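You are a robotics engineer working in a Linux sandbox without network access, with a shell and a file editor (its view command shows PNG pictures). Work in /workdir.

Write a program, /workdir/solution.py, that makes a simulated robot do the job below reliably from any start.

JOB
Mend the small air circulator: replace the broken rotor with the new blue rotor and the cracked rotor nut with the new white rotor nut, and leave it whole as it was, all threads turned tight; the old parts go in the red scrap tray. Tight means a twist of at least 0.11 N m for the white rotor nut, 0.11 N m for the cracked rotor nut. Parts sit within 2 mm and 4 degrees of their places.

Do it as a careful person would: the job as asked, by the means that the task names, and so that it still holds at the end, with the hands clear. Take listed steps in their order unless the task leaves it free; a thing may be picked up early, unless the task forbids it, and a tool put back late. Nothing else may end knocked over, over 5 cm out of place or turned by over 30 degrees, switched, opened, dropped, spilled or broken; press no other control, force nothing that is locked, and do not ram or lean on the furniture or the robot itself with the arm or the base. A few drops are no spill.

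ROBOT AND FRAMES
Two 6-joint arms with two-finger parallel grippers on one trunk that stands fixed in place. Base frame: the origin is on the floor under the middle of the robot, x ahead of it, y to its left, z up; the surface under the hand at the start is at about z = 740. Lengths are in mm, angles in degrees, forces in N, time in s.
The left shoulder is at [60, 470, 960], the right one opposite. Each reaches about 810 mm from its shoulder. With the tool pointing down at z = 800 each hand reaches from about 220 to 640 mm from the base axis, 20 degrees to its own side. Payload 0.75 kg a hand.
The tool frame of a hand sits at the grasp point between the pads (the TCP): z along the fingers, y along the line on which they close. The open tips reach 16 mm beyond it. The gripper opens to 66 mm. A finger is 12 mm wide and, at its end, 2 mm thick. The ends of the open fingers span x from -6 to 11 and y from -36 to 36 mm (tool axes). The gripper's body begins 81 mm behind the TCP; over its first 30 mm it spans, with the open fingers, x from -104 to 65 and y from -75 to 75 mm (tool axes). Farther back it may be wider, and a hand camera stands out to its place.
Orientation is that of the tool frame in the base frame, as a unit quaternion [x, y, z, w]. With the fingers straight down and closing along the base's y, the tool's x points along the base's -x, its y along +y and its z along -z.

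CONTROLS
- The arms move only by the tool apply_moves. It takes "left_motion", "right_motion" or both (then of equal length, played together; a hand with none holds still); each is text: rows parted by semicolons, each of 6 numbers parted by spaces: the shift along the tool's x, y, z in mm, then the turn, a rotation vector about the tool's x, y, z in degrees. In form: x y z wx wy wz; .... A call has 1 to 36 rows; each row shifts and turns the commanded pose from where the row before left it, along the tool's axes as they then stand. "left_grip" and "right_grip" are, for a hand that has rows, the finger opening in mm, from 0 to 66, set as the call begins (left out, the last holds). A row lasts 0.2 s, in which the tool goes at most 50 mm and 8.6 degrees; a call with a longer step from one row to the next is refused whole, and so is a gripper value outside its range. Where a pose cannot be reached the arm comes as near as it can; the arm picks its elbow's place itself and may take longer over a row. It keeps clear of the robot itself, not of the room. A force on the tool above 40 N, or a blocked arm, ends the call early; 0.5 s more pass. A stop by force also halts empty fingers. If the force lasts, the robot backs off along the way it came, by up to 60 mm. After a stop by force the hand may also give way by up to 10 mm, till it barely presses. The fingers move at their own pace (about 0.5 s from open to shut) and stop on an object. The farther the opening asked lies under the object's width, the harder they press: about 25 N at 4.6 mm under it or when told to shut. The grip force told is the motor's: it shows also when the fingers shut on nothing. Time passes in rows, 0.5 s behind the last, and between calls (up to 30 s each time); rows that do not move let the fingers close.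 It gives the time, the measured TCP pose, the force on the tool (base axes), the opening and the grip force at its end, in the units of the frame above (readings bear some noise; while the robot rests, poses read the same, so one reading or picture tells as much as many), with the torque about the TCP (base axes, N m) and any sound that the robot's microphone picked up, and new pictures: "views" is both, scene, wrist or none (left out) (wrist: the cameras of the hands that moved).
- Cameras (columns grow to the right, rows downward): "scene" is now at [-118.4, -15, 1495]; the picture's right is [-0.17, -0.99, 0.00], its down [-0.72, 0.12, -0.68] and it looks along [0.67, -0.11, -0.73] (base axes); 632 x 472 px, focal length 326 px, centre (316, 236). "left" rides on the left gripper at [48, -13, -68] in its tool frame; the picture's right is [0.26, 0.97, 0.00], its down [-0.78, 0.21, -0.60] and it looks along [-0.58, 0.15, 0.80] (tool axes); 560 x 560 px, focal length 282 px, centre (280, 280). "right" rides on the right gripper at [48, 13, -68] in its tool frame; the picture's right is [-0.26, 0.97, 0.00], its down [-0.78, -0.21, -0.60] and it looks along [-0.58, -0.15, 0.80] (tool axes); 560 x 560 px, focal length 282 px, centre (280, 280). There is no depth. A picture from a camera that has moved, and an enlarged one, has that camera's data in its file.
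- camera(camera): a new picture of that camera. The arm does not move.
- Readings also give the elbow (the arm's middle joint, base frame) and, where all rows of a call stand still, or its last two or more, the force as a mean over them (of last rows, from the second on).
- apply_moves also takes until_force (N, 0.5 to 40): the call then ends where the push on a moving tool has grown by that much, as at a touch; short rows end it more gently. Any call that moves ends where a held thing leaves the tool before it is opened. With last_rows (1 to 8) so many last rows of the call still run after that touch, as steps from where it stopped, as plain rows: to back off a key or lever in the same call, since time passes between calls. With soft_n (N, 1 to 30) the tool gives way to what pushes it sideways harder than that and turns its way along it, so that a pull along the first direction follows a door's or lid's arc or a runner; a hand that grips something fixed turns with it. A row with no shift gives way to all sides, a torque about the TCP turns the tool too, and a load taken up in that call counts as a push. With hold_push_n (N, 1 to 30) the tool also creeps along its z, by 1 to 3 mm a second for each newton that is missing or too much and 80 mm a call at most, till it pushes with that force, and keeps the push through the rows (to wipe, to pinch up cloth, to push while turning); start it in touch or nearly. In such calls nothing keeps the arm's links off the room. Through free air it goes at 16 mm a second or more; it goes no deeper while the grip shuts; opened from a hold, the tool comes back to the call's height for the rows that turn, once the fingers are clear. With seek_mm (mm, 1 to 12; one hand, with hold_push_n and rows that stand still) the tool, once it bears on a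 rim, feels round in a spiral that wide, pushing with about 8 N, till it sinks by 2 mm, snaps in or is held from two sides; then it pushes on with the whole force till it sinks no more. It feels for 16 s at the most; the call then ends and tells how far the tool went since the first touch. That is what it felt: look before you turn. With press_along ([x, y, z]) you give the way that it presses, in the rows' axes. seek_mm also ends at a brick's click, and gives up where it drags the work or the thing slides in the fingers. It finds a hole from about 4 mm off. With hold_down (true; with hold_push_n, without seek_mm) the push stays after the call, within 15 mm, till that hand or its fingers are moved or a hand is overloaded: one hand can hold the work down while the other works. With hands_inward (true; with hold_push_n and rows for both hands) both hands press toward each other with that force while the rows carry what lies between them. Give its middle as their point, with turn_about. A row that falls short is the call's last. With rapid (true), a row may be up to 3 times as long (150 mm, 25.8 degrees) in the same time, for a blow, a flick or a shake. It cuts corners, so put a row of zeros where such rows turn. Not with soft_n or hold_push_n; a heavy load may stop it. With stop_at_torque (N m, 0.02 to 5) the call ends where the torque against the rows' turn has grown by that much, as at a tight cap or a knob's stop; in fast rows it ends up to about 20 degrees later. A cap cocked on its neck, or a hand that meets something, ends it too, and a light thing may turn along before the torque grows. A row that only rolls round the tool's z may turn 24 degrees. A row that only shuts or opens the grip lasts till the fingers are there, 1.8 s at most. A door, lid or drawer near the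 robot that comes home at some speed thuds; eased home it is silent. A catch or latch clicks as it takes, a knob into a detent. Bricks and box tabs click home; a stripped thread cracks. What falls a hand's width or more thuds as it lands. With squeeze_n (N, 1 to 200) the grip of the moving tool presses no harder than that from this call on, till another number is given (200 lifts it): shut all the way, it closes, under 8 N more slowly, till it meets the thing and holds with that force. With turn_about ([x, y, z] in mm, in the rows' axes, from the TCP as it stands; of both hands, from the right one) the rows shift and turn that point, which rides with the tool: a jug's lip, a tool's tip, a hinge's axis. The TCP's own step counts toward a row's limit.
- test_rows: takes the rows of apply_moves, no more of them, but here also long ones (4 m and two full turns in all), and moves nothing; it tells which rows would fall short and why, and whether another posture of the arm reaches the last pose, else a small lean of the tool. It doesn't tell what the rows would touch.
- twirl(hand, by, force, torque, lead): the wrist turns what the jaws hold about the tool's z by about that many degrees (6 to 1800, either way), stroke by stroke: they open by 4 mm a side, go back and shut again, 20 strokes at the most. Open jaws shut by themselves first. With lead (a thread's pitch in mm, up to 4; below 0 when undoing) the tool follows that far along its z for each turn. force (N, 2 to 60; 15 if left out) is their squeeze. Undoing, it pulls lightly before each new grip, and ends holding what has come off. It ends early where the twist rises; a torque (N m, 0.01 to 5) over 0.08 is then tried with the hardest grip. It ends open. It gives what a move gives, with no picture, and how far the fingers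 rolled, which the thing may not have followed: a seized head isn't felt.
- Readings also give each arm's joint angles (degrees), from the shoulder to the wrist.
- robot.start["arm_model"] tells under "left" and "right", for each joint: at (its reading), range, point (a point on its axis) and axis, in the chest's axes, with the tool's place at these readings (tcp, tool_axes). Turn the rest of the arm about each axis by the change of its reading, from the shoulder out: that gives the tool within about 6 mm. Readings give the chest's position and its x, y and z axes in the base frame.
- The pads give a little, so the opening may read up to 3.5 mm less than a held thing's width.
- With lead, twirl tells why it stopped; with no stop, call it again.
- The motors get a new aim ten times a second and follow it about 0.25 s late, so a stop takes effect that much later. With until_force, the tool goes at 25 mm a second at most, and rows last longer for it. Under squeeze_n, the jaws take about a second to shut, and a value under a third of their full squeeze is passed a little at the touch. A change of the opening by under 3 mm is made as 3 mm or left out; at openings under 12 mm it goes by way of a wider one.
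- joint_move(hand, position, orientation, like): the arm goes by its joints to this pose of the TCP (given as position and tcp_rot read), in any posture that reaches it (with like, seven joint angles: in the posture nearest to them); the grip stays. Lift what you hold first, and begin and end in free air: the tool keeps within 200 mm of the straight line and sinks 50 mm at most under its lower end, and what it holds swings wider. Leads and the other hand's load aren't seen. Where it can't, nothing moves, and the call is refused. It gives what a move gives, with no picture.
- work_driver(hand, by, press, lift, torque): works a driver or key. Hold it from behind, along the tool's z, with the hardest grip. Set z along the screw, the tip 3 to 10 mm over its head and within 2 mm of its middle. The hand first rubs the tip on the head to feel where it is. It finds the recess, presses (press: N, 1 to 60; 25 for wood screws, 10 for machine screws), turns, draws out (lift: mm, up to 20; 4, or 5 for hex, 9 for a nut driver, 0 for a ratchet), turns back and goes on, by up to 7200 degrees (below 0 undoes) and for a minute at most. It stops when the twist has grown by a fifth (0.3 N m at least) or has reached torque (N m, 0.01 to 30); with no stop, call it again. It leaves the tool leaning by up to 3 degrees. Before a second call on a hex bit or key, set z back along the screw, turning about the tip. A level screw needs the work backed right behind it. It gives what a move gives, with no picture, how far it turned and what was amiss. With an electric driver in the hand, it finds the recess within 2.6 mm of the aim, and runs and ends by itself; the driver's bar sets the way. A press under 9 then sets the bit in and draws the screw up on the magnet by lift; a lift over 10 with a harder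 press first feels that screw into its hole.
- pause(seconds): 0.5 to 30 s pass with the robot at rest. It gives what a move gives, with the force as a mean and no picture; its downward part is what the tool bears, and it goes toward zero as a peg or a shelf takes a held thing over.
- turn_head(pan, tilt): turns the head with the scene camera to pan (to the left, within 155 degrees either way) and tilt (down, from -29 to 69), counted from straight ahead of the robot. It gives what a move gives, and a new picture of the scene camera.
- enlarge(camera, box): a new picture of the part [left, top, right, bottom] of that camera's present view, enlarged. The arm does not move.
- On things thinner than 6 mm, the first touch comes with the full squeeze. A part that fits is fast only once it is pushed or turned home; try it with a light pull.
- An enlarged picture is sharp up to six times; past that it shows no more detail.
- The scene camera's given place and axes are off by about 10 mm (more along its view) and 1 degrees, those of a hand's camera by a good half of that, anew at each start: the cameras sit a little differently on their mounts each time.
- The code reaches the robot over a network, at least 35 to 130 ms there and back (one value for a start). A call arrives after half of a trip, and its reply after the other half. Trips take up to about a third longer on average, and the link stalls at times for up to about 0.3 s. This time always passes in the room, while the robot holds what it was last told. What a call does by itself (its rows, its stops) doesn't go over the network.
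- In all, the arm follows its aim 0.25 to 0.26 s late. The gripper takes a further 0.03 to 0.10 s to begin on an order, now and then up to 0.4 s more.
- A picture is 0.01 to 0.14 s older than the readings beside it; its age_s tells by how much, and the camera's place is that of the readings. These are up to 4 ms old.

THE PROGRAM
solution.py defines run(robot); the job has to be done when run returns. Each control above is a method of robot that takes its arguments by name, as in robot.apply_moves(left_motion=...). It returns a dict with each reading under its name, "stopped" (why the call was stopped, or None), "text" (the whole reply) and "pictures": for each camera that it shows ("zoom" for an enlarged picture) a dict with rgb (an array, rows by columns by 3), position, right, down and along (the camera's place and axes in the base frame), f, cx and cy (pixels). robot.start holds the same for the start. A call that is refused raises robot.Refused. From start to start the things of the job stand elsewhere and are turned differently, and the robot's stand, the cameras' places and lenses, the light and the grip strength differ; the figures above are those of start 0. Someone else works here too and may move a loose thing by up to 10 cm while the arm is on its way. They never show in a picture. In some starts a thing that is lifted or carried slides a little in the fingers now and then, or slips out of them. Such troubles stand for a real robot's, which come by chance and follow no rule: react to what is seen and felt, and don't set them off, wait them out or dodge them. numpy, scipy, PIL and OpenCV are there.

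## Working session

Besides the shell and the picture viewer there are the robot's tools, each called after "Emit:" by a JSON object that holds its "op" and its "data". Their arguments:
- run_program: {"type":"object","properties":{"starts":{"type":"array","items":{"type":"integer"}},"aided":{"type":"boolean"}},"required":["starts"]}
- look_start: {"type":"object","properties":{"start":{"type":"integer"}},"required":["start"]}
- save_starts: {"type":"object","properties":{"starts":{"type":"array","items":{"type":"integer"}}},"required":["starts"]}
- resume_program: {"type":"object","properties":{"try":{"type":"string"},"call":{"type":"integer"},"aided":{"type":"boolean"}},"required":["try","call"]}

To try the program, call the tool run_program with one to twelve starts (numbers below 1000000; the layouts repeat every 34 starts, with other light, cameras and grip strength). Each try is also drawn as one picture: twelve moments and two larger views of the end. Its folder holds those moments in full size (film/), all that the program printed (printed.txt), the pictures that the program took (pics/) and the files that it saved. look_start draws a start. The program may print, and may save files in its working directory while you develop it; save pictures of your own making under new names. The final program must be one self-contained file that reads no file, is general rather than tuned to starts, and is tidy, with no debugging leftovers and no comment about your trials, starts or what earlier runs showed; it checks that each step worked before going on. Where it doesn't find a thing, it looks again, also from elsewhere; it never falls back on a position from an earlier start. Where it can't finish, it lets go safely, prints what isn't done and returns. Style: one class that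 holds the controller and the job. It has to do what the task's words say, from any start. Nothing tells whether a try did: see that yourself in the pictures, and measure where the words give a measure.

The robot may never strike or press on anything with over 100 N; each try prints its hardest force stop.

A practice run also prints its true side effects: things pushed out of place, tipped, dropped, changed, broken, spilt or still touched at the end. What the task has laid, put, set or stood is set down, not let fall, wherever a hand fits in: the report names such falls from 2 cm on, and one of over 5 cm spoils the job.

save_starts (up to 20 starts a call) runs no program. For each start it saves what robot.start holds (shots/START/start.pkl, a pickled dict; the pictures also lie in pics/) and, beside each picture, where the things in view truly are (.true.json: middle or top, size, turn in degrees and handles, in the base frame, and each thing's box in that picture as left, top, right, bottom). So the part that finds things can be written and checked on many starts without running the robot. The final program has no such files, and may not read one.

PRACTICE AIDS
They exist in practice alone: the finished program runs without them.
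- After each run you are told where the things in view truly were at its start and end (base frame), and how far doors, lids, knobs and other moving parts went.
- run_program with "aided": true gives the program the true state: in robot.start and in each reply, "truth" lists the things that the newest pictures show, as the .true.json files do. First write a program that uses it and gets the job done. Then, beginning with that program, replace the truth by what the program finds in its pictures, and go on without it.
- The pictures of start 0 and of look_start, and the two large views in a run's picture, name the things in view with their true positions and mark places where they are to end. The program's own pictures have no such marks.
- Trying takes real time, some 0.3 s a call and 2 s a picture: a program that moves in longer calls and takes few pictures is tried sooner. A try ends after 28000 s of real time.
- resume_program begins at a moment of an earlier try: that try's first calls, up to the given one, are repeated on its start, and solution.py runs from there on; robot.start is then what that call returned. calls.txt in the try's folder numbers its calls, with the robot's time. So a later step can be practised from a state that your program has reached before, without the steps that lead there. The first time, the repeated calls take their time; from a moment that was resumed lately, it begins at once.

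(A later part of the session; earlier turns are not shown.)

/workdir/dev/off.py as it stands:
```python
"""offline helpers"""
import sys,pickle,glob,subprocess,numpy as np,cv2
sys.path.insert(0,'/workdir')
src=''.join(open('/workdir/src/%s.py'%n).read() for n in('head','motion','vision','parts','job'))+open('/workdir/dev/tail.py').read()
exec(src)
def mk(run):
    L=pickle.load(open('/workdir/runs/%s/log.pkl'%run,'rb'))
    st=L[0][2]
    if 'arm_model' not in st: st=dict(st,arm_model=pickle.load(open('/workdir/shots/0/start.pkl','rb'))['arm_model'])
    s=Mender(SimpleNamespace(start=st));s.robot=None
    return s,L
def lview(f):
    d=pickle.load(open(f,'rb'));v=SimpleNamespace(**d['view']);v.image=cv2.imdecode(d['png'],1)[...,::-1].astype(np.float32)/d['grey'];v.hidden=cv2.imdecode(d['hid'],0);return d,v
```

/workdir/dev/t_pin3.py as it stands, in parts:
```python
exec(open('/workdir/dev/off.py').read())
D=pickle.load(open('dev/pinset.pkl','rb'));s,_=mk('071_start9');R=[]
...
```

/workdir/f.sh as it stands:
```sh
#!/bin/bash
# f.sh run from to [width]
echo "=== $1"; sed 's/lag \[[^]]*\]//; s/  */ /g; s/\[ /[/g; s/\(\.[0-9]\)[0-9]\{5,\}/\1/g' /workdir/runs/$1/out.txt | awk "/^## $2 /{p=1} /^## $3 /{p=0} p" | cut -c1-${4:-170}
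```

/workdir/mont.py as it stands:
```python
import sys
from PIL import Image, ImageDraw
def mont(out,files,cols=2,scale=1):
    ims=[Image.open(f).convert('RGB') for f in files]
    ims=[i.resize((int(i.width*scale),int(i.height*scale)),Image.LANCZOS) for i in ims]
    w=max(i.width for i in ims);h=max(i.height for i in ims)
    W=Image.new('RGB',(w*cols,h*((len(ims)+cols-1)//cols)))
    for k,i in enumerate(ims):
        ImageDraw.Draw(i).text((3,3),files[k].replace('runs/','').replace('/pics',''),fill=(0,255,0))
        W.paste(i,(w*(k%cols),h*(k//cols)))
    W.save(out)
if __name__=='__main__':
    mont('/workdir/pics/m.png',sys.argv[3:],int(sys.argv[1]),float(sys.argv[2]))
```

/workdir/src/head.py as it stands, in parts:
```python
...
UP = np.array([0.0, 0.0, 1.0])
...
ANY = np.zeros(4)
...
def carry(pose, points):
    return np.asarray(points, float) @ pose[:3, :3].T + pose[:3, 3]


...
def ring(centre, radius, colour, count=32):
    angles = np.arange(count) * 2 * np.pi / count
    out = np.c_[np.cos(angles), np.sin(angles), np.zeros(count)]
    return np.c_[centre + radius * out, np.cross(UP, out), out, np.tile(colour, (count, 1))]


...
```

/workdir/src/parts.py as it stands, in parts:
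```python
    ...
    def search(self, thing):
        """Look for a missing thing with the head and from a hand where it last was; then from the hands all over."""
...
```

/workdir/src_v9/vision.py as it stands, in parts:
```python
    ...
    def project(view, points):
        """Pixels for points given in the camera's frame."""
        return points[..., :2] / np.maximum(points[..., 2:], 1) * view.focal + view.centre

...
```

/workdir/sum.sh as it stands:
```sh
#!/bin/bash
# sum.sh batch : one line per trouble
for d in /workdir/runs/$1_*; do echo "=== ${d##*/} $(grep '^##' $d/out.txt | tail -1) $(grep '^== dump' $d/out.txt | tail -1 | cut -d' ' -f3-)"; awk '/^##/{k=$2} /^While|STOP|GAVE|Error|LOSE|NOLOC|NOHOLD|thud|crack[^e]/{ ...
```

Emit:
{"op": "run_program", "data": {"starts": [200,201,202,203,204,205,206,207,208,209,210,211], "aided": true}}

```text
start 200: the program ran to its end; ended at 693 s after 410 calls; force stops 0; side effects: sf rotor is still touched; picture: runs/084_start200/film.png
truly, at the start (base frame, mm): blue rotor middle [568.0, -2.0, 763.0], turned -4.0 degrees; front guard middle [570.0, -185.0, 864.0], turned -90.0 degrees; white rotor nut middle [586.0, -320.0, 758.0], turned 122.0 degrees; guard pin middle [570.0, -277.0, 854.0], turned -90.0 degrees; broken rotor middle [563.0, -188.0, 835.0], turned -90.0 degrees; cracked rotor nut middle [570.0, -185.0, 858.0], turned -90.0 degrees; red scrap tray top [550.0, 169.0, 753.0], turned -90.0 degrees; red scrap tray middle [550.0, 169.0, 760.0], turned -90.0 degrees; fan parts board middle [550.0, -120.0, 750.0], turned -90.0 degrees; small fan body middle [570.0, -185.0, 804.0], turned -90.0 degrees
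truly, at the end (base frame, mm): blue rotor middle [548.0, -147.0, 899.0], turned -39.0 degrees; front guard middle [550.0, -602.0, 761.0], turned -90.0 degrees; white rotor nut middle [586.0, -320.0, 758.0], turned 122.0 degrees; guard pin middle [550.0, -510.0, 752.0], turned -114.0 degrees; broken rotor middle [572.0, 159.0, 767.0], turned -43.0 degrees; cracked rotor nut middle [471.0, 165.0, 762.0], turned 3.0 degrees; red scrap tray top [550.0, 169.0, 753.0], turned -90.0 degrees; small fan body middle [569.0, -188.0, 804.0], turned -92.0 degrees; fan parts board middle [550.0, -120.0, 750.0], turned -90.0 degrees; small air circulator leaflet middle [851.0, -75.0, 873.0], turned -90.0 degrees; red scrap tray middle [550.0, 169.0, 760.0], turned -90.0 degrees

start 201: the program ran to its end; ended at 711 s after 402 calls; force stops 0; side effects: sf rotor is still touched; picture: runs/084_start201/film.png
truly, at the start (base frame, mm): blue rotor middle [485.0, 50.0, 763.0], turned 99.0 degrees; front guard middle [520.0, -135.0, 864.0], turned -90.0 degrees; white rotor nut middle [366.0, -328.0, 758.0], turned -154.0 degrees; guard pin middle [520.0, -227.0, 854.0], turned -90.0 degrees; broken rotor middle [513.0, -138.0, 835.0], turned -90.0 degrees; cracked rotor nut middle [520.0, -135.0, 858.0], turned -90.0 degrees; red scrap tray top [500.0, 219.0, 753.0], turned -90.0 degrees; red scrap tray middle [500.0, 219.0, 760.0], turned -90.0 degrees; fan parts board middle [500.0, -70.0, 750.0], turned -90.0 degrees; small fan body middle [520.0, -135.0, 804.0], turned -90.0 degrees
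truly, at the end (base frame, mm): blue rotor middle [519.0, -137.0, 899.0], turned -54.0 degrees; front guard middle [498.0, -553.0, 761.0], turned -90.0 degrees; white rotor nut middle [366.0, -328.0, 758.0], turned -154.0 degrees; guard pin middle [497.0, -461.0, 752.0], turned -88.0 degrees; guard pin middle [498.0, -645.0, 752.0], turned -78.0 degrees; broken rotor middle [524.0, 209.0, 767.0], turned -38.0 degrees; cracked rotor nut middle [428.0, 215.0, 762.0], turned 18.0 degrees; red scrap tray top [500.0, 219.0, 753.0], turned -90.0 degrees; small fan body middle [518.0, -135.0, 804.0], turned -89.0 degrees; fan parts board middle [500.0, -70.0, 750.0], turned -90.0 degrees; small air circulator leaflet middle [796.0, -48.0, 873.0], turned -88.0 degrees; red scrap tray middle [500.0, 219.0, 760.0], turned -90.0 degrees

start 202: the program ran to its end; ended at 1553 s after 1034 calls; force stops 0; side effects: none; picture: runs/084_start202/film.png
truly, at the start (base frame, mm): blue rotor middle [520.0, 39.0, 763.0], turned -90.0 degrees; front guard middle [470.0, -135.0, 864.0], turned -90.0 degrees; white rotor nut middle [292.0, -256.0, 758.0], turned 9.0 degrees; guard pin middle [470.0, -227.0, 854.0], turned -90.0 degrees; broken rotor middle [463.0, -138.0, 835.0], turned -90.0 degrees; cracked rotor nut middle [470.0, -135.0, 858.0], turned -90.0 degrees; red scrap tray top [450.0, 219.0, 753.0], turned -90.0 degrees; red scrap tray middle [450.0, 219.0, 760.0], turned -90.0 degrees; fan parts board middle [450.0, -70.0, 750.0], turned -90.0 degrees; small fan body middle [470.0, -135.0, 804.0], turned -90.0 degrees
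truly, at the end (base frame, mm): blue rotor middle [469.0, -137.0, 835.0], turned -132.0 degrees; front guard middle [471.0, -134.0, 864.0], turned -91.0 degrees; guard pin middle [472.0, -43.0, 854.0], turned -101.0 degrees; guard pin middle [470.0, -227.0, 854.0], turned -80.0 degrees; broken rotor middle [477.0, 207.0, 767.0], turned -37.0 degrees; cracked rotor nut middle [374.0, 213.0, 762.0], turned 15.0 degrees; red scrap tray top [450.0, 219.0, 753.0], turned -90.0 degrees; red scrap tray middle [450.0, 219.0, 760.0], turned -90.0 degrees; small fan body middle [471.0, -135.0, 804.0], turned -91.0 degrees

start 203: the program ran to its end; ended at 1341 s after 857 calls; force stops 0; side effects: none; picture: runs/084_start203/film.png
truly, at the start (base frame, mm): blue rotor middle [520.0, 139.0, 763.0], turned -90.0 degrees; front guard middle [470.0, -35.0, 864.0], turned -90.0 degrees; white rotor nut middle [321.0, -5.0, 758.0], turned 66.0 degrees; guard pin middle [470.0, 57.0, 854.0], turned -90.0 degrees; guard pin middle [470.0, -127.0, 854.0], turned -90.0 degrees; broken rotor middle [463.0, -38.0, 835.0], turned -90.0 degrees; cracked rotor nut middle [470.0, -35.0, 858.0], turned -90.0 degrees; red scrap tray top [450.0, 319.0, 753.0], turned -90.0 degrees; small fan body middle [470.0, -35.0, 804.0], turned -90.0 degrees; fan parts board middle [450.0, 30.0, 750.0], turned -90.0 degrees; red scrap tray middle [450.0, 319.0, 760.0], turned -90.0 degrees
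truly, at the end (base frame, mm): blue rotor middle [466.0, -53.0, 835.0], turned -144.0 degrees; front guard middle [468.0, -51.0, 864.0], turned -99.0 degrees; guard pin middle [482.0, 40.0, 854.0], turned -109.0 degrees; guard pin middle [455.0, -142.0, 854.0], turned -88.0 degrees; broken rotor middle [478.0, 307.0, 767.0], turned -55.0 degrees; cracked rotor nut middle [376.0, 314.0, 762.0], turned 44.0 degrees; red scrap tray top [450.0, 319.0, 753.0], turned -90.0 degrees; red scrap tray middle [450.0, 319.0, 760.0], turned -90.0 degrees

start 204: the program ran to its end; ended at 1373 s after 875 calls; force stops 0; side effects: sf guard is still touched; picture: runs/084_start204/film.png
truly, at the start (base frame, mm): blue rotor middle [520.0, -61.0, 763.0], turned -90.0 degrees; front guard middle [470.0, -235.0, 864.0], turned -90.0 degrees; white rotor nut middle [326.0, -233.0, 758.0], turned 18.0 degrees; guard pin middle [470.0, -143.0, 854.0], turned -90.0 degrees; guard pin middle [470.0, -327.0, 854.0], turned -90.0 degrees; broken rotor middle [463.0, -238.0, 835.0], turned -90.0 degrees; cracked rotor nut middle [470.0, -235.0, 858.0], turned -90.0 degrees; red scrap tray top [450.0, 119.0, 753.0], turned -90.0 degrees; small fan body middle [470.0, -235.0, 804.0], turned -90.0 degrees; red scrap tray middle [450.0, 119.0, 760.0], turned -90.0 degrees; fan parts board middle [450.0, -170.0, 750.0], turned -90.0 degrees
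truly, at the end (base frame, mm): blue rotor middle [468.0, -239.0, 835.0], turned -103.0 degrees; front guard middle [470.0, -235.0, 870.0], turned -88.0 degrees; white rotor nut middle [469.0, -236.0, 858.0], turned 10.0 degrees; guard pin middle [498.0, -430.0, 756.0], turned -4.0 degrees; guard pin middle [419.0, -686.0, 752.0], turned 149.0 degrees; broken rotor middle [471.0, 109.0, 767.0], turned -36.0 degrees; cracked rotor nut middle [375.0, 115.0, 762.0], turned 8.0 degrees; red scrap tray top [450.0, 119.0, 753.0], turned -90.0 degrees; small fan body middle [469.0, -236.0, 804.0], turned -91.0 degrees; fan parts board middle [450.0, -170.0, 750.0], turned -90.0 degrees; small air circulator leaflet middle [754.0, -249.0, 873.0], turned -91.0 degrees; red scrap tray middle [450.0, 119.0, 760.0], turned -90.0 degrees

start 205: the program ran to its end; ended at 1114 s after 683 calls; force stops 0; side effects: none; picture: runs/084_start205/film.png
truly, at the start (base frame, mm): blue rotor middle [470.0, 89.0, 763.0], turned -90.0 degrees; front guard middle [420.0, -85.0, 864.0], turned -90.0 degrees; white rotor nut middle [379.0, -235.0, 758.0], turned -95.0 degrees; guard pin middle [420.0, 7.0, 854.0], turned -90.0 degrees; guard pin middle [420.0, -177.0, 854.0], turned -90.0 degrees; broken rotor middle [413.0, -88.0, 835.0], turned -90.0 degrees; cracked rotor nut middle [420.0, -85.0, 858.0], turned -90.0 degrees; red scrap tray top [400.0, 269.0, 753.0], turned -90.0 degrees; fan parts board middle [400.0, -20.0, 750.0], turned -90.0 degrees; small fan body middle [420.0, -85.0, 804.0], turned -90.0 degrees; red scrap tray middle [400.0, 269.0, 760.0], turned -90.0 degrees; small air circulator leaflet middle [699.0, -115.0, 873.0],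 turned -93.0 degrees
truly, at the end (base frame, mm): blue rotor middle [416.0, -89.0, 835.0], turned -136.0 degrees; front guard middle [419.0, -86.0, 864.0], turned -91.0 degrees; white rotor nut middle [419.0, -87.0, 858.0], turned -154.0 degrees; guard pin middle [421.0, 5.0, 854.0], turned -97.0 degrees; guard pin middle [417.0, -179.0, 854.0], turned -99.0 degrees; broken rotor middle [421.0, 258.0, 767.0], turned -65.0 degrees; cracked rotor nut middle [325.0, 265.0, 762.0], turned 2.0 degrees; red scrap tray top [400.0, 269.0, 753.0], turned -90.0 degrees; red scrap tray middle [400.0, 269.0, 760.0], turned -90.0 degrees

start 206: the program ran to its end; ended at 1039 s after 650 calls; force stops 0; side effects: none; picture: runs/084_start206/film.png
truly, at the start (base frame, mm): blue rotor middle [520.0, -11.0, 763.0], turned -90.0 degrees; front guard middle [470.0, -185.0, 864.0], turned -90.0 degrees; white rotor nut middle [290.0, -371.0, 758.0], turned 149.0 degrees; guard pin middle [470.0, -277.0, 854.0], turned -90.0 degrees; broken rotor middle [463.0, -188.0, 835.0], turned -90.0 degrees; cracked rotor nut middle [470.0, -185.0, 858.0], turned -90.0 degrees; red scrap tray top [450.0, 169.0, 753.0], turned -90.0 degrees; red scrap tray middle [450.0, 169.0, 760.0], turned -90.0 degrees; fan parts board middle [450.0, -120.0, 750.0], turned -90.0 degrees; small fan body middle [470.0, -185.0, 804.0], turned -90.0 degrees; small air circulator leaflet middle [743.0, -48.0, 873.0], turned -94.0 degrees
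truly, at the end (base frame, mm): blue rotor middle [467.0, -188.0, 835.0], turned -135.0 degrees; front guard middle [469.0, -186.0, 864.0], turned -91.0 degrees; white rotor nut middle [469.0, -185.0, 858.0], turned 156.0 degrees; guard pin middle [471.0, -93.0, 854.0], turned -92.0 degrees; guard pin middle [468.0, -277.0, 854.0], turned -102.0 degrees; broken rotor middle [475.0, 159.0, 767.0], turned -37.0 degrees; cracked rotor nut middle [370.0, 168.0, 762.0], turned 13.0 degrees; red scrap tray top [450.0, 169.0, 753.0], turned -90.0 degrees; small fan body middle [469.0, -185.0, 804.0], turned -91.0 degrees; red scrap tray middle [450.0, 169.0, 760.0], turned -90.0 degrees; fan parts board middle [450.0, -120.0, 750.0], turned -90.0 degrees

start 207: the program ran to its end; ended at 1002 s after 625 calls; force stops 0; side effects: none; picture: runs/084_start207/film.png
truly, at the start (base frame, mm): blue rotor middle [470.0, -11.0, 763.0], turned -90.0 degrees; front guard middle [420.0, -185.0, 864.0], turned -90.0 degrees; white rotor nut middle [393.0, -373.0, 758.0], turned -152.0 degrees; guard pin middle [420.0, -93.0, 854.0], turned -90.0 degrees; guard pin middle [420.0, -277.0, 854.0], turned -90.0 degrees; broken rotor middle [413.0, -188.0, 835.0], turned -90.0 degrees; red scrap tray top [400.0, 169.0, 753.0], turned -90.0 degrees; red scrap tray middle [400.0, 169.0, 760.0], turned -90.0 degrees; fan parts board middle [400.0, -120.0, 750.0], turned -90.0 degrees; small fan body middle [420.0, -185.0, 804.0], turned -90.0 degrees
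truly, at the end (base frame, mm): blue rotor middle [416.0, -192.0, 835.0], turned -104.0 degrees; front guard middle [417.0, -189.0, 864.0], turned -94.0 degrees; guard pin middle [422.0, -97.0, 854.0], turned -79.0 degrees; guard pin middle [411.0, -281.0, 854.0], turned -97.0 degrees; broken rotor middle [432.0, 155.0, 767.0], turned -34.0 degrees; cracked rotor nut middle [324.0, 166.0, 762.0], turned 14.0 degrees; red scrap tray top [400.0, 169.0, 753.0], turned -90.0 degrees; small fan body middle [417.0, -189.0, 804.0], turned -93.0 degrees; red scrap tray middle [400.0, 169.0, 760.0], turned -90.0 degrees; fan parts board middle [400.0, -120.0, 750.0], turned -90.0 degrees

start 208: the program ran to its end; ended at 1090 s after 703 calls; force stops 0; side effects: none; picture: runs/084_start208/film.png
truly, at the start (base frame, mm): blue rotor middle [570.0, -61.0, 763.0], turned -90.0 degrees; front guard middle [520.0, -235.0, 864.0], turned -90.0 degrees; white rotor nut middle [428.0, -437.0, 758.0], turned -89.0 degrees; guard pin middle [520.0, -327.0, 854.0], turned -90.0 degrees; broken rotor middle [513.0, -238.0, 835.0], turned -90.0 degrees; cracked rotor nut middle [520.0, -235.0, 858.0], turned -90.0 degrees; red scrap tray top [500.0, 119.0, 753.0], turned -90.0 degrees; small fan body middle [520.0, -235.0, 804.0], turned -90.0 degrees; red scrap tray middle [500.0, 119.0, 760.0], turned -90.0 degrees; fan parts board middle [500.0, -170.0, 750.0], turned -90.0 degrees
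truly, at the end (base frame, mm): blue rotor middle [519.0, -238.0, 835.0], turned -105.0 degrees; front guard middle [520.0, -234.0, 864.0], turned -90.0 degrees; white rotor nut middle [520.0, -235.0, 858.0], turned -71.0 degrees; guard pin middle [520.0, -143.0, 854.0], turned -108.0 degrees; guard pin middle [519.0, -327.0, 854.0], turned -91.0 degrees; broken rotor middle [525.0, 109.0, 767.0], turned -40.0 degrees; cracked rotor nut middle [423.0, 116.0, 762.0], turned -4.0 degrees; red scrap tray top [500.0, 119.0, 753.0], turned -90.0 degrees; small fan body middle [520.0, -235.0, 804.0], turned -90.0 degrees; fan parts board middle [500.0, -170.0, 750.0], turned -90.0 degrees; red scrap tray middle [500.0, 119.0, 760.0], turned -90.0 degrees

start 209: the program ran to its end; ended at 1069 s after 662 calls; force stops 0; side effects: none; picture: runs/084_start209/film.png
truly, at the start (base frame, mm): blue rotor middle [520.0, 39.0, 763.0], turned -90.0 degrees; front guard middle [470.0, -135.0, 864.0], turned -90.0 degrees; white rotor nut middle [303.0, -200.0, 758.0], turned 144.0 degrees; guard pin middle [470.0, -43.0, 854.0], turned -90.0 degrees; guard pin middle [470.0, -227.0, 854.0], turned -90.0 degrees; broken rotor middle [463.0, -138.0, 835.0], turned -90.0 degrees; cracked rotor nut middle [470.0, -135.0, 858.0], turned -90.0 degrees; red scrap tray top [450.0, 219.0, 753.0], turned -90.0 degrees; red scrap tray middle [450.0, 219.0, 760.0], turned -90.0 degrees; fan parts board middle [450.0, -70.0, 750.0], turned -90.0 degrees; small fan body middle [470.0, -135.0, 804.0], turned -90.0 degrees
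truly, at the end (base frame, mm): blue rotor middle [466.0, -139.0, 835.0], turned -132.0 degrees; front guard middle [468.0, -136.0, 864.0], turned -91.0 degrees; white rotor nut middle [468.0, -137.0, 858.0], turned 83.0 degrees; guard pin middle [470.0, -45.0, 854.0], turned -103.0 degrees; guard pin middle [466.0, -229.0, 854.0], turned -103.0 degrees; broken rotor middle [476.0, 208.0, 767.0], turned -35.0 degrees; cracked rotor nut middle [374.0, 214.0, 762.0], turned 18.0 degrees; red scrap tray top [450.0, 219.0, 753.0], turned -90.0 degrees; red scrap tray middle [450.0, 219.0, 760.0], turned -90.0 degrees; small fan body middle [468.0, -137.0, 804.0], turned -91.0 degrees

start 210: the program ran to its end; ended at 995 s after 628 calls; force stops 0; side effects: none; picture: runs/084_start210/film.png
truly, at the start (base frame, mm): blue rotor middle [470.0, 89.0, 763.0], turned -90.0 degrees; front guard middle [420.0, -85.0, 864.0], turned -90.0 degrees; white rotor nut middle [457.0, -262.0, 758.0], turned -146.0 degrees; guard pin middle [420.0, 7.0, 854.0], turned -90.0 degrees; guard pin middle [420.0, -177.0, 854.0], turned -90.0 degrees; broken rotor middle [413.0, -88.0, 835.0], turned -90.0 degrees; cracked rotor nut middle [420.0, -85.0, 858.0], turned -90.0 degrees; red scrap tray top [400.0, 269.0, 753.0], turned -90.0 degrees; small fan body middle [420.0, -85.0, 804.0], turned -90.0 degrees; fan parts board middle [400.0, -20.0, 750.0], turned -90.0 degrees; red scrap tray middle [400.0, 269.0, 760.0], turned -90.0 degrees; small air circulator leaflet middle [730.0, -83.0, 873.0], turned -86.0 degrees
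truly, at the end (base frame, mm): blue rotor middle [419.0, -89.0, 835.0], turned -98.0 degrees; front guard middle [419.0, -84.0, 864.0], turned -89.0 degrees; white rotor nut middle [419.0, -85.0, 858.0], turned -80.0 degrees; guard pin middle [418.0, 7.0, 854.0], turned -101.0 degrees; guard pin middle [420.0, -177.0, 854.0], turned -78.0 degrees; broken rotor middle [416.0, 260.0, 767.0], turned -62.0 degrees; cracked rotor nut middle [321.0, 265.0, 762.0], turned 28.0 degrees; red scrap tray top [400.0, 269.0, 753.0], turned -90.0 degrees; red scrap tray middle [400.0, 269.0, 760.0], turned -90.0 degrees

start 211: the program ran to its end; ended at 1282 s after 827 calls; force stops 0; side effects: none; picture: runs/084_start211/film.png
truly, at the start (base frame, mm): blue rotor middle [520.0, 139.0, 763.0], turned -90.0 degrees; front guard middle [470.0, -35.0, 864.0], turned -90.0 degrees; white rotor nut middle [310.0, -227.0, 758.0], turned 81.0 degrees; guard pin middle [470.0, 57.0, 854.0], turned -90.0 degrees; guard pin middle [470.0, -127.0, 854.0], turned -90.0 degrees; broken rotor middle [463.0, -38.0, 835.0], turned -90.0 degrees; red scrap tray top [450.0, 319.0, 753.0], turned -90.0 degrees; small fan body middle [470.0, -35.0, 804.0], turned -90.0 degrees; fan parts board middle [450.0, 30.0, 750.0], turned -90.0 degrees; red scrap tray middle [450.0, 319.0, 760.0], turned -90.0 degrees
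truly, at the end (base frame, mm): blue rotor middle [465.0, -42.0, 835.0], turned -140.0 degrees; front guard middle [467.0, -40.0, 864.0], turned -92.0 degrees; guard pin middle [470.0, 52.0, 854.0], turned -86.0 degrees; guard pin middle [465.0, -132.0, 854.0], turned -105.0 degrees; broken rotor middle [475.0, 308.0, 767.0], turned -55.0 degrees; cracked rotor nut middle [376.0, 314.0, 762.0], turned -167.0 degrees; red scrap tray top [450.0, 319.0, 753.0], turned -90.0 degrees; red scrap tray middle [450.0, 319.0, 760.0], turned -90.0 degrees
```

```bash
cd /workdir && ./sum.sh 084 130 9
```

```text
=== 084_start200 ## 4 fitting the blue rotor s04 call 340 t 560.4
 [4] 380 NOLOC fan's rim h11 s0.79 o1 [1. -1. 0.] y-0.6 t0.0 T [-1, -3, 0] y-2 t0
 [4] While fitting the blue rotor: the fan's rim isn't seen where it should be.
 [4] 386 NOLOC fan's rim h12 s0.75 o1 [0.6 -1.6 -0. ] y-0.6 t0.0 T [-1, -3, 0] y-2 t0
 [4] While fitting the blue rotor: the fan's rim isn't seen where it should be.
 [4] 392 NOLOC fan's rim h9 s0.64 o1 [1. -0.9 0. ] y-0.6 t0.0 T [-1, -3, 0] y-2 t0
 [4] While fitting the blue rotor: the fan's rim isn't seen where it should be.
 [4] 398 NOLOC fan's rim h13 s0.93 o1 [0.5 -1.1 0. ] y-0.6 t0.0 T [-1, -3, 0] y-2 t0
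 [4] While fitting the blue rotor: the fan's rim isn't seen where it should be.
 [4] 404 NOLOC fan's rim h12 s0.80 o0 [-2.2 -3.3 0.1] y-0.6 t0.1 T [-1, -3, 0] y-2 t0
=== 084_start201 ## 4 fitting the blue rotor s04 call 353 t 572.8
 [4] While fitting the blue rotor: the right arm can't reach a place it needs.
 [4] While fitting the blue rotor: the right arm can't reach a place it needs.
 [4] While fitting the blue rotor: the right arm can't reach a place it needs.
 [4] While fitting the blue rotor: the right arm can't reach a place it needs.
 [4] While fitting the blue rotor: the right arm can't reach a place it needs.
 [4] While fitting the blue rotor: the right arm can't reach a place it needs.
 [4] GAVE UP
=== 084_start202 ## 8 checking the work s09 call 1034 t 1553.2
 [5] While screwing the white nut on tight: the white nut doesn't take the thread.
 [5] While screwing the white nut on tight: the white rotor nut doesn't go into its place.
 [5] While screwing the white nut on tight: the white nut doesn't take the thread.
=== 084_start203 ## 8 checking the work s09 call 857 t 1341.0
 [4] 331 NOLOC blue rotor h18 s0.12 o0 [-162.3 131.4 0.2] y-29.7 t0.0 T [-103, 142, 0] y-31 t0
 [4] While fitting the blue rotor: the blue rotor isn't where it was seen.
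 [5] 525 NOLOC fan's rim h44 s0.49 o5 [-3.8 -3.1 -1.3] y1.2 t0.5 T [-3, -4, 0] y1 t0
 [5] 634 NOLOC fan's rim h22 s0.25 o3 [-3.1 -13.7 -1. ] y1.2 t0.0 T [-2, -17, 0] y-9 t0
 [5] While screwing the white nut on tight: the hand doesn't come to rest round the white rotor nut.
 [5] While screwing the white nut on tight: the fingers met something on the way to the white rotor nut.
 [5] While screwing the white nut on tight: the fingers met something on the way to the white rotor nut.
=== 084_start204 ## 6 fitting the guard s06 call 521 t 857.4
 [4] 324 NOLOC fan's rim h28 s0.52 o0 [0.4 0.2 0. ] y0.2 t0.1 T [0, 0, 0] y0 t0
 [4] While fitting the blue rotor: the fan's rim isn't seen where it should be.
 [6] STOP 536 apply_moves stopped in row 9 (right hand): the held thing left the tool; the commanded pose is now the measured one
 [6] SOUND 536 thud
 [6] LOSE guard [-18. -257.2 137.6] y0.0 t1.1
 [6] While fitting the guard: the guard slipped out of the fingers.
 [6] 565 NOHOLD guard h43 s0.32 o3 d [-0. -0. -0.] [0. 0. 0.] [-2.7 -1.2 125.2] y-0.9 t0.3 T [-1, -2, 117] y78 t5
 [6] While fitting the guard: the guard isn't seen in the fingers.
 [6] 571 NOHOLD guard h36 s0.26 o2 d [-0. -0. -0.] [0. 0. 0.] [-20.3 -419.6 20.8] y-0.0 t0.2 T [-19, -420, 13] y79 t6
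=== 084_start205 ## 8 checking the work s09 call 683 t 1113.7
 [2] 247 NOLOC cracked rotor nut h17 s0.28 o1 [-171.8 72.9 -0.1] y67.2 t0.3 T [-124, 33, 0] y97 t0
 [2] While putting the cracked rotor nut in the tray: the cracked rotor nut isn't where it was seen.
 [5] While screwing the white nut on tight: the white nut doesn't take the thread.
=== 084_start206 ## 8 checking the work s09 call 650 t 1039.3
=== 084_start207 ## 8 checking the work s09 call 625 t 1002.0
=== 084_start208 ## 8 checking the work s09 call 703 t 1089.5
 [2] While putting the cracked rotor nut in the tray: the fingers didn't close on the cracked rotor nut.
=== 084_start209 ## 8 checking the work s09 call 662 t 1068.6
=== 084_start210 ## 8 checking the work s09 call 628 t 994.5
 [1] STOP 120 apply_moves stopped in row 6 (right hand): the held thing left the tool; the commanded pose is now the measured one
 [1] LOSE guard [-1. 1.1 137.3] y-0.0 t0.3
 [1] While taking off the guard: the guard slipped out of the fingers.
=== 084_start211 ## 8 checking the work s09 call 827 t 1282.4
 [2] While putting the cracked rotor nut in the tray: the hand doesn't come to rest round the cracked rotor nut.
 [2] While putting the cracked rotor nut in the tray: the hand doesn't come to rest round the cracked rotor nut.
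 [5] 710 NOLOC fan's rim h45 s0.49 o5 [-3.9 -4.6 -1. ] y-1.0 t0.5 T [-3, -6, 0] y-2 t0
```

```bash
cd /workdir && python3 mont.py 3 0.7 "runs/084_start200/o_380_fan's_rim.jpg" "runs/084_start204/o_324_fan's_rim.jpg" "runs/084_start203/o_525_fan's_rim.jpg"; ./f.sh 084_start202 5 6 190 | grep -v "^ tw\|loc fan\|hold white" | head -50
```

```text
=== 084_start202
## 5 screwing the white nut on tight
 417 approach right white rotor nut hd 41 lean 0 roll 0
 421 loc white rotor nut h52 s0.78 o1 [-179. -121. 0.6] y0.0 t0.0 T [-178, -121, 0] y99 t0
 shut 424 pt [-178.9 -119.6 10.4] F [-0.4 0.8 0. ] Mz 0.00 gap 24.4
 459 land white rotor nut n29 z0 9 at [0. 0.1 0.2 -0. ] end [-0.6 -0.3 -2.2 -0. ] F4
 461 creep [-0.2 0.1 111.9] 0 err [-0.4 -0.8 -2.6] Fz -2.5
 462 creep [-0.2 0.1 111.9] -2 err [-0.5 1.4 0.4] Fz -3.7
 SETBACK 462 []
While screwing the white nut on tight: the white nut doesn't take the thread.
 495 land white rotor nut n25 z0 10 at [-1.7 0.6 0.8 -0. ] end [0.7 -0.6 1. -0. ] F1
 523 land white rotor nut [-0.7 0. 0. ] n23 z0 9 at [-0.6 0.5 1.7 -0. ] end [-0.6 0.5 1.7 -0. ] F0
 545 land white rotor nut [0. 1.3 0. ] n17 z0 13 at [0.9 1.1 0.5 -0. ] end [0.9 1.1 0.5 -0. ] F6
 546 creep [0.1 1.8 115.5] 0 err [-0.7 -0.5 -2.5] Fz -1.8
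 547 creep [0.1 1.8 115.5] -2 err [-0.3 -0.7 -1.1] Fz -1.9
 575 land white rotor nut [0. -1.3 0. ] n23 z0 9 at [-0.1 -1.3 2.1 -0. ] end [-0.1 -1.3 2.1 -0. ] F1
 606 land white rotor nut [-0.7 -1.3 0. ] n26 z0 16 at [-1.1 -0. 0.1 -0. ] end [-1. 0.3 -1.3 -0. ] F4
 607 creep [-1. -0.1 113.5] 0 err [-0.1 -0.1 -4.4] Fz -3.2
 608 creep [-1. -0.1 113.5] -2 err [-0.1 -0.3 -2.9] Fz -2.5
 609 creep [-1. -0.1 113.5] -4 err [0.1 -0.3 -0.4] Fz -2.0
 637 land white rotor nut [-0.7 -1.7 0. ] n23 z0 10 at [-1.8 -1. 2.7 -0. ] end [-1.8 -1. 2.7 -0. ] F1
 665 land white rotor nut [1.3 1. 0. ] n23 z0 13 at [1.6 0.5 0.9 -0. ] end [1.9 0.5 0.9 -0. ] F4
 666 creep [1.2 1.7 116.1] 0 err [-0.1 -0.9 -5. ] Fz -3.4
 667 creep [1.2 1.7 116.1] -2 err [0.8 -0.3 -2.3] Fz -2.1
 668 creep [1.2 1.7 116.1] -4 err [1.4 0.5 0.5] Fz -2.4
 SETBACK 668 []
While screwing the white nut on tight: the white rotor nut doesn't go into its place.
 703 land white rotor nut n27 z0 11 at [-0. -0.2 -0. -0. ] end [-0.2 0.1 -2.9 -0. ] F5
 705 creep [0.2 0.4 111.7] 0 err [0. 0.2 -3. ] Fz -1.9
 706 creep [0.2 0.4 111.7] -2 err [0.6 -0. -2.1] Fz -2.3
 SETBACK 706 []
While screwing the white nut on tight: the white nut doesn't take the thread.
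 739 land white rotor nut n25 z0 14 at [-0.1 -0.5 -0.3 -0. ] end [-0.3 -0.2 -1.8 -0. ] F4
 740 creep [-0.4 0.3 113.2] 0 err [0. -0.1 -5. ] Fz -2.5
 741 creep [-0.4 0.3 113.2] -2 err [-0.1 -0.1 -5. ] Fz -4.9
 742 creep [-0.4 0.3 113.2] -4 err [0.7 0.8 -0.1] Fz -2.2
 772 land white rotor nut [0.3 1. 0. ] n25 z0 10 at [0.5 0.3 0.7 -0. ] end [0.5 0.3 0.7 -0. ] F2
 773 creep [0.3 1.4 115.7] 0 err [0.8 0.7 -0.8] Fz -2.3
 798 land white rotor nut [-1.3 0.3 0. ] n20 z0 14 at [-1.1 1.4 0.4 -0. ] end [-0.7 1.3 -1.9 -0. ] F4
 800 creep [-0.2 1. 111.5] 0 err [0. -0.1 -5. ] Fz -3.4
 801 creep [-0.2 1. 111.5] -2 err [0. -0. -5.] Fz -3.8
 802 creep [-0.2 1. 111.5] -4 err [-0. -0.2 -5. ] Fz -6.9
 809 approach right white rotor nut hd 39 lean 0 roll 135
 814 loc white rotor nut h47 s0.71 o1 [1.4 0.3 106.8] y-0.6 t0.0 T [1, 1, 106] y77 t0
0.05 0.09 0.05 0.14 0.02 0.03 0.07 0.06 0.12 0.06 0.06 0.07 0.09 0.09 0.07 0.08 0.09 0.07 0.08 0.04 0.07 0.16 0.12 tw 905 -7 p0.3 [-0.1 0.1 8.5] Mz 0.18 j6 0.45 
0.13 tw 918 -6 p0.2 [-0.7 0.2 8. ] Mz 0.4 j6 0.75 
 926 loc white rotor nut h52 s0.78 o1 [0.5 0.9 101.1] y-0.6 t0.0 T [1, 0, 100] y103 t0
== dump s06 call 926 t 1412.8
```

View /workdir/pics/m.png

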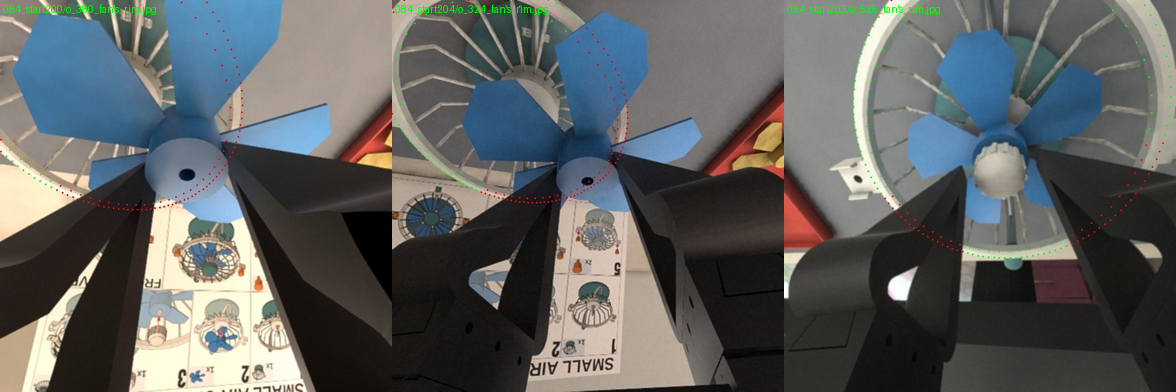

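```bash
cd /workdir && grep -H "LOSE\|left the tool" runs/*/out.txt | sed 's/runs.//; s/.out.txt: */ /; s/apply_moves stopped//; s/the commanded.*//; s/  */ /g' | cut -c1-110 | awk '{k=$1} {a[k]=a[k] " | " substr($0,length(k)+2)} END{for(k in a) print k, a[k]}' | sed 's/: the held thing left the tool;//g' | sort | cut -c1-200
cat > dev/slidestat.py <<'EOF'
import glob,re,numpy as np,collections
D=collections.defaultdict(list)
for f in sorted(glob.glob('/workdir/runs/0[5-9]*/out.txt')):
    for l in open(f):
        m=re.search(r'(\d+) hold (.*?) h\d+.* d \[(.*?)\] \[(.*?)\]',l)
        if m:
            r,t=[np.array(m[k].split(),float) for k in(3,4)];D[m[2]].append(t[2])
            if abs(t[2])>2 or np.abs(t).max()>4 or np.abs(r[:2]).max()>6: print(f[14:-8],m[1],m[2],r,t)
for k,v in D.items(): print(k,len(v),np.percentile(v,[0,5,50,95,100]))
EOF
python3 dev/slidestat.py | tail -40
```

```text
024_start0  | STOP 87 in row 4 (right hand) 
029_start0  | STOP 54 in row 9 (right hand) 
040_start5  | STOP 128 in row 6 (right hand) 
041_start9  | STOP 248 in row 6 (right hand) 
046_start5  | STOP 503 in row 1 (right hand) 
049_start17  | STOP 103 in row 1 (right hand) 
049_start26  | STOP 205 in row 1 (right hand) 
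051_start3  | STOP 93 in row 4 (right hand)  | LOSE guard [ -0. 2.7 113.5] y-0.2 t0.1 | print(' LOSE',arm.held.name,ps(s.tool(arm)@arm.held.in_hand));M.lose(s,arm)
053_start8  | STOP 58 in row 1 (right hand) 
055_start7  | STOP 363 in row 9 (right hand) 
055_start9  | STOP 352 in row 7 (right hand)  | LOSE blue rotor [ 50.5 178.4 118.4] y-21.5 t2.8
059_start0  | STOP 100 in row 3 (right hand) 
059_start14  | STOP 117 in row 3 (right hand) 
059_start2  | STOP 109 in row 3 (right hand) 
059_start4  | STOP 209 in row 3 (right hand) 
067_start17  | STOP 115 in row 5 (right hand)  | LOSE guard [ -19.24 -421.88 6.49] y0.8 t0.2 | print(' LOSE',arm.held.name,ps(s.tool(arm)@arm.held.in_hand));M.lose(s,arm)
073_start26  | STOP 548 in row 18 (right hand)  | LOSE guard [ -19.8 -409.4 133.9] y0.3 t0.1 | print(' LOSE',arm.held.name,ps(s.tool(arm)@arm.held.in_hand));M.lose(s,arm)
074_start26  | STOP 606 in row 5 (right hand)  | LOSE guard [ -19.4 -420.4 73.7] y0.5 t0.2
077_start41  | STOP 123 in row 8 (right hand)  | LOSE guard [ -8.1 -142.9 133.3] y1.1 t1.9
082_start41  | STOP 1 in row 12 (right hand) 
084_start204  | STOP 536 in row 9 (right hand)  | LOSE guard [ -18. -257.2 137.6] y0.0 t1.1
084_start210  | STOP 120 in row 6 (right hand)  | LOSE guard [ -1. 1.1 137.3] y-0.0 t0.3
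062_start20 380 broken rotor [-0.5 -0.9  0.3] [-2.5  0.2 -4. ]
062_start30 713 cracked rotor nut [-0.1  3.   0. ] [-3.   0.1  2.6]
064_start26 276 guard [ 0.8 -6.1  1. ] [-4.  -0.2  0.6]
065_start9 99 guard [ 0.3  0.1 -3.9] [-0.1 -0.2  2.4]
069_start9 119 guard [-0.2  0.1 -2.2] [-1.   0.1  2.8]
069_start9 194 guard [-0.   0.2  4.7] [-1.  -0.1  2.9]
071_start26 131 guard [-1.5 -0.  -3.2] [-0.2 -0.1  2.2]
073_start17 530 guard [-1.4  0.5  1.2] [0.3 0.2 4.6]
073_start26 455 guard [0.6 0.1 3.2] [0.6 0.3 5.3]
074_start16 260 cracked rotor nut [ 0.1 -0.2  0. ] [-0.1 -0.2  2.3]
074_start23 260 cracked rotor nut [-0.4  1.4 -0. ] [-1.   0.3  3.3]
074_start23 324 blue rotor [-0.1  0.   0.1] [-0.9 -0.1 -2.2]
074_start26 264 cracked rotor nut [ 0.5 -1.7 -0.1] [-0.5 -1.3 -2.5]
083_start39 272 cracked rotor nut [-0.1  0.4 -0. ] [-1.1 -0.1  2.2]
083_start43 268 cracked rotor nut [-0.1 -0.6  0. ] [-1.3  0.4  3.2]
083_start45 255 cracked rotor nut [-0.2 -0.5 -0. ] [-1.3  0.2  3.1]
083_start46 257 cracked rotor nut [-0.3 -1.   0. ] [-1.8  0.3  2.5]
083_start48 261 cracked rotor nut [-0.1 -3.7  0. ] [-1.6  0.1  5.8]
083_start50 128 guard [0.8 4.3 1.3] [-1.2 -0.3  2.4]
083_start50 265 cracked rotor nut [-0.2  0.2 -0. ] [-1.8  0.1  3.3]
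083_start52 265 cracked rotor nut [-0.1  0.4  0. ] [-2.1 -0.   2.4]
084_start200 254 cracked rotor nut [ 0.3 -1.2 -0. ] [ 0.2 -0.8 -2.1]
084_start200 279 cracked rotor nut [-0.3  2.   0.1] [-1.8  0.1  3.8]
084_start201 299 cracked rotor nut [-0.  -1.5 -0. ] [-1.5 -0.2  2.6]
084_start202 292 cracked rotor nut [-0.3  2.5  0. ] [-1.4  0.1  3.1]
084_start203 278 cracked rotor nut [-0.2  1.2  0. ] [-2.2  0.3  3.8]
084_start203 301 broken rotor [-0.5 -5.  -1. ] [1.3 0.1 7.9]
084_start204 253 cracked rotor nut [0.  0.7 0. ] [-1.7 -0.1  2.6]
084_start205 279 cracked rotor nut [-0.5  3.9  0.1] [-1.5  0.3  3.6]
084_start206 264 cracked rotor nut [-0.1 -0.1 -0. ] [-1.6  0.   3.4]
084_start207 264 cracked rotor nut [-0.5  0.3 -0. ] [-2.4  0.3  3.4]
084_start208 284 cracked rotor nut [-0.4  0.6 -0. ] [-1.   0.3  3.6]
084_start210 267 cracked rotor nut [-0.4 -0.6 -0. ] [-1.9  0.4  2.2]
084_start210 312 blue rotor [-0.4 -0.7 -0.1] [-0.6  0.3  6. ]
guard 371 [-1.8 -0.5  0.1  1.1  5.3]
guard pin 94 [-6.6 -0.1  1.4  2.6  3.7]
cracked rotor nut 98 [-2.5 -1.2  0.7  3.6  5.8]
broken rotor 86 [-4.    -1.075 -0.3    0.35   7.9  ]
blue rotor 106 [-2.7 -1.4 -0.1  0.2  6. ]
white rotor nut 64 [-1.9   -1.585 -0.25   1.085  1.9  ]
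```

```bash
cd /workdir && ls runs/084_start207/o_0*cal.pkl | tr '\n' ' '; cat > dev/t_hub.py <<'EOF'
exec(open('/workdir/dev/off.py').read())
run='084_start207';s,L=mk(run);fs=sorted(glob.glob('runs/%s/o_0*_cal.jpg'%run));ims=[]
for f in (fs[5],fs[-1]):
    d,v=lview(f.replace('_cal.jpg','.pkl'));im=np.clip(v.image*d['grey']*1.2,0,255)[...,::-1].astype(np.uint8)
    c=s.project(v,carry(d['pose'],130*UP)).astype(int);x0,y0=max(c[0]-140,0),max(c[1]-130,0);K=2.2
    im=cv2.resize(im[y0:y0+280,x0:x0+280],None,fx=K,fy=K,interpolation=cv2.INTER_CUBIC)
    for z,col in((134.2,(0,255,0)),(127,(0,0,255)),(122,(255,0,0))):
        for u in (s.project(v,carry(d['pose'],ring(z*UP,20.9,ANY,60)[:,:3]))-[x0,y0])*K: cv2.circle(im,(int(u[0]),int(u[1])),1,col,-1)
    ims.append(cv2.copyMakeBorder(im,0,616-im.shape[0],0,0,0))
cv2.imwrite('pics/m.png',np.hstack(ims))
EOF
python3 dev/t_hub.py
```

```text
ls: cannot access 'runs/084_start207/o_0*cal.pkl': No such file or directory
```

View /workdir/pics/m.png

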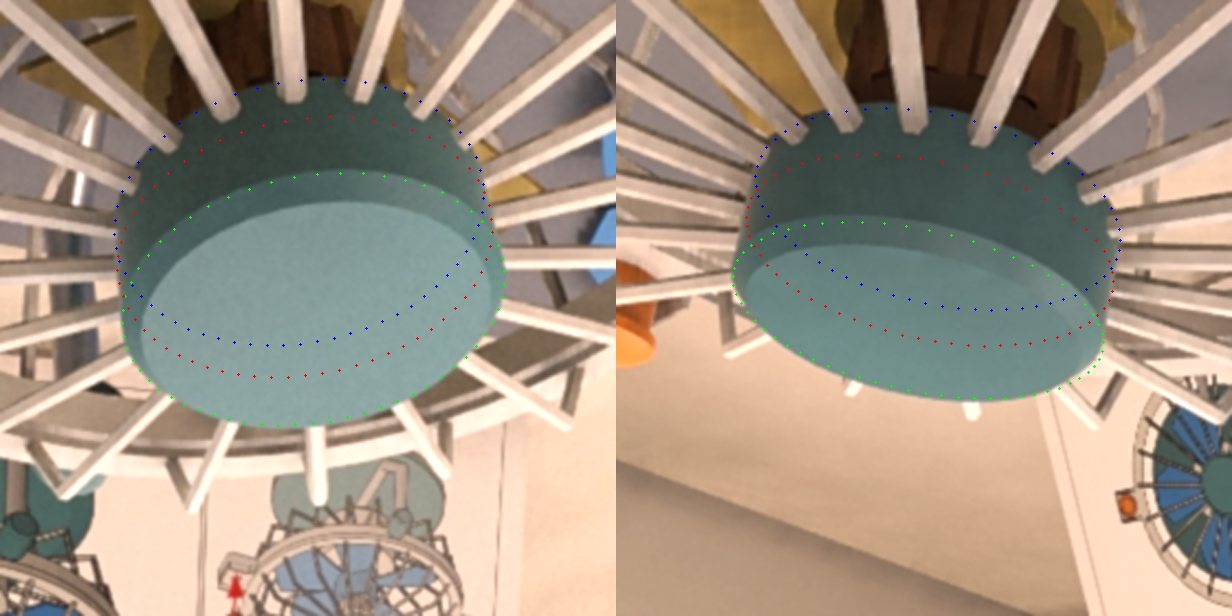

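```bash
cd /workdir && for d in runs/083_* runs/084_*; do ./f.sh ${d##*/} 5 6 200 | awk -v n=${d##*start} '/approach.*roll 135/{exit} /land white/{match($0,/at \[.*/); s=substr($0,RSTART+3); gsub(/ -?0\. ?\]/,"]",s); printf "%s %s", (k++?"\n    ":"\n" n), s} /creep/{if($0~/\] 0 err/){match($0,/[0-9.]+ ?\] 0 err/); printf " low%s", substr($0,RSTART,5)}} /^While/{printf " FAIL"}'; done | grep -v "^202" | cut -c1-90 | head -60
```

```text
38 [0.7 0.5 0.6] end [0. -0.3 -2.7] F4 low112.3
39 [-0. 0.4 0.5] end [0.5 -0.2 -0.8] F4 low114.3
     [-0.5 0.6 -0.6] end [-0.5 -0.5 -2.8] F4 low111.9
43 [0.3 -0.1 0.1] end [-0.2 -0.7 -3.7] F12 low111.7
44 [0. 0.4 0.7] end [-0.7 0.4 -2.3] F6 low112.4
45 [-0.9 -0.3 0.1] end [-0.9 -0.3 0.1] F2 low115.1
     [1.3 0. 0.3] end [0.5 -0.6 -4.2] F9 low110.9
46 [0.5 0.2 -0.2] end [0.1 -0.1 -3.2] F9 low111.7
48 [-1.5 0.2 0.6] end [-0.5 -0.1 -3.6] F6 low111.1
50 [-0.5 1.3 -0.2] end [0.3 0.7 -3.9] F5 low111.1
51 [0.5 -0.1 0.1] end [-0.2 -0.2 -2.5] F8 low111.6 FAIL
52 [0. -0.3 -0.7] end [0.5 -0.3 -1.2] F4 low113.9
     [-0.6 0.9 0.1] end [-0.2 0. -3.4] F4 low111.4
     [-1.7 0.6 0.8] end [0.7 -0.6 1.] F1
     [-0.6 0.5 1.7] end [-0.6 0.5 1.7] F0
     [0.9 1.1 0.5] end [0.9 1.1 0.5] F6 low115.5
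     [-0.1 -1.3 2.1] end [-0.1 -1.3 2.1] F1
     [-1.1 -0. 0.1] end [-1. 0.3 -1.3] F4 low113.5
     [-1.8 -1. 2.7] end [-1.8 -1. 2.7] F1
     [1.6 0.5 0.9] end [1.9 0.5 0.9] F4 low116.1 FAIL
     [-0. -0.2 -0.] end [-0.2 0.1 -2.9] F5 low111.7 FAIL
     [-0.1 -0.5 -0.3] end [-0.3 -0.2 -1.8] F4 low113.2
     [0.5 0.3 0.7] end [0.5 0.3 0.7] F2 low115.7
     [-1.1 1.4 0.4] end [-0.7 1.3 -1.9] F4 low111.5
203 [1.5 -0. -0.4] end [0.7 -0. -3.5] F4 low111.2
204 [0.4 0.3 0.4] end [0.3 -0.3 -2.7] F11 low112.4
205 [-0.1 0.2 0.4] end [-0.2 0.2 -2.3] F1 low112.8 FAIL
     [-0.3 -0.3 0.2] end [-0.2 0.1 -4.] F8 low111.1
206 [-0.5 0.2 0.3] end [-0.2 -0.1 -3.1] F9 low111.9
207 [-0.4 -0.1 0.] end [-0.6 0.2 -2.7] F6 low112.2
208 [1.1 1.6 0.4] end [-0.3 -0.1 -3.] F4 low112.3
209 [0.1 0.2 0.7] end [0.3 -0.4 -4.3] F-1 low110.7
210 [0.7 -0.5 0.4] end [-0.8 -0.1 -3.] F6 low111.8
211 [-0.6 -0.2 0.4] end [0.5 0.1 -3.6] F6 low111.2
```

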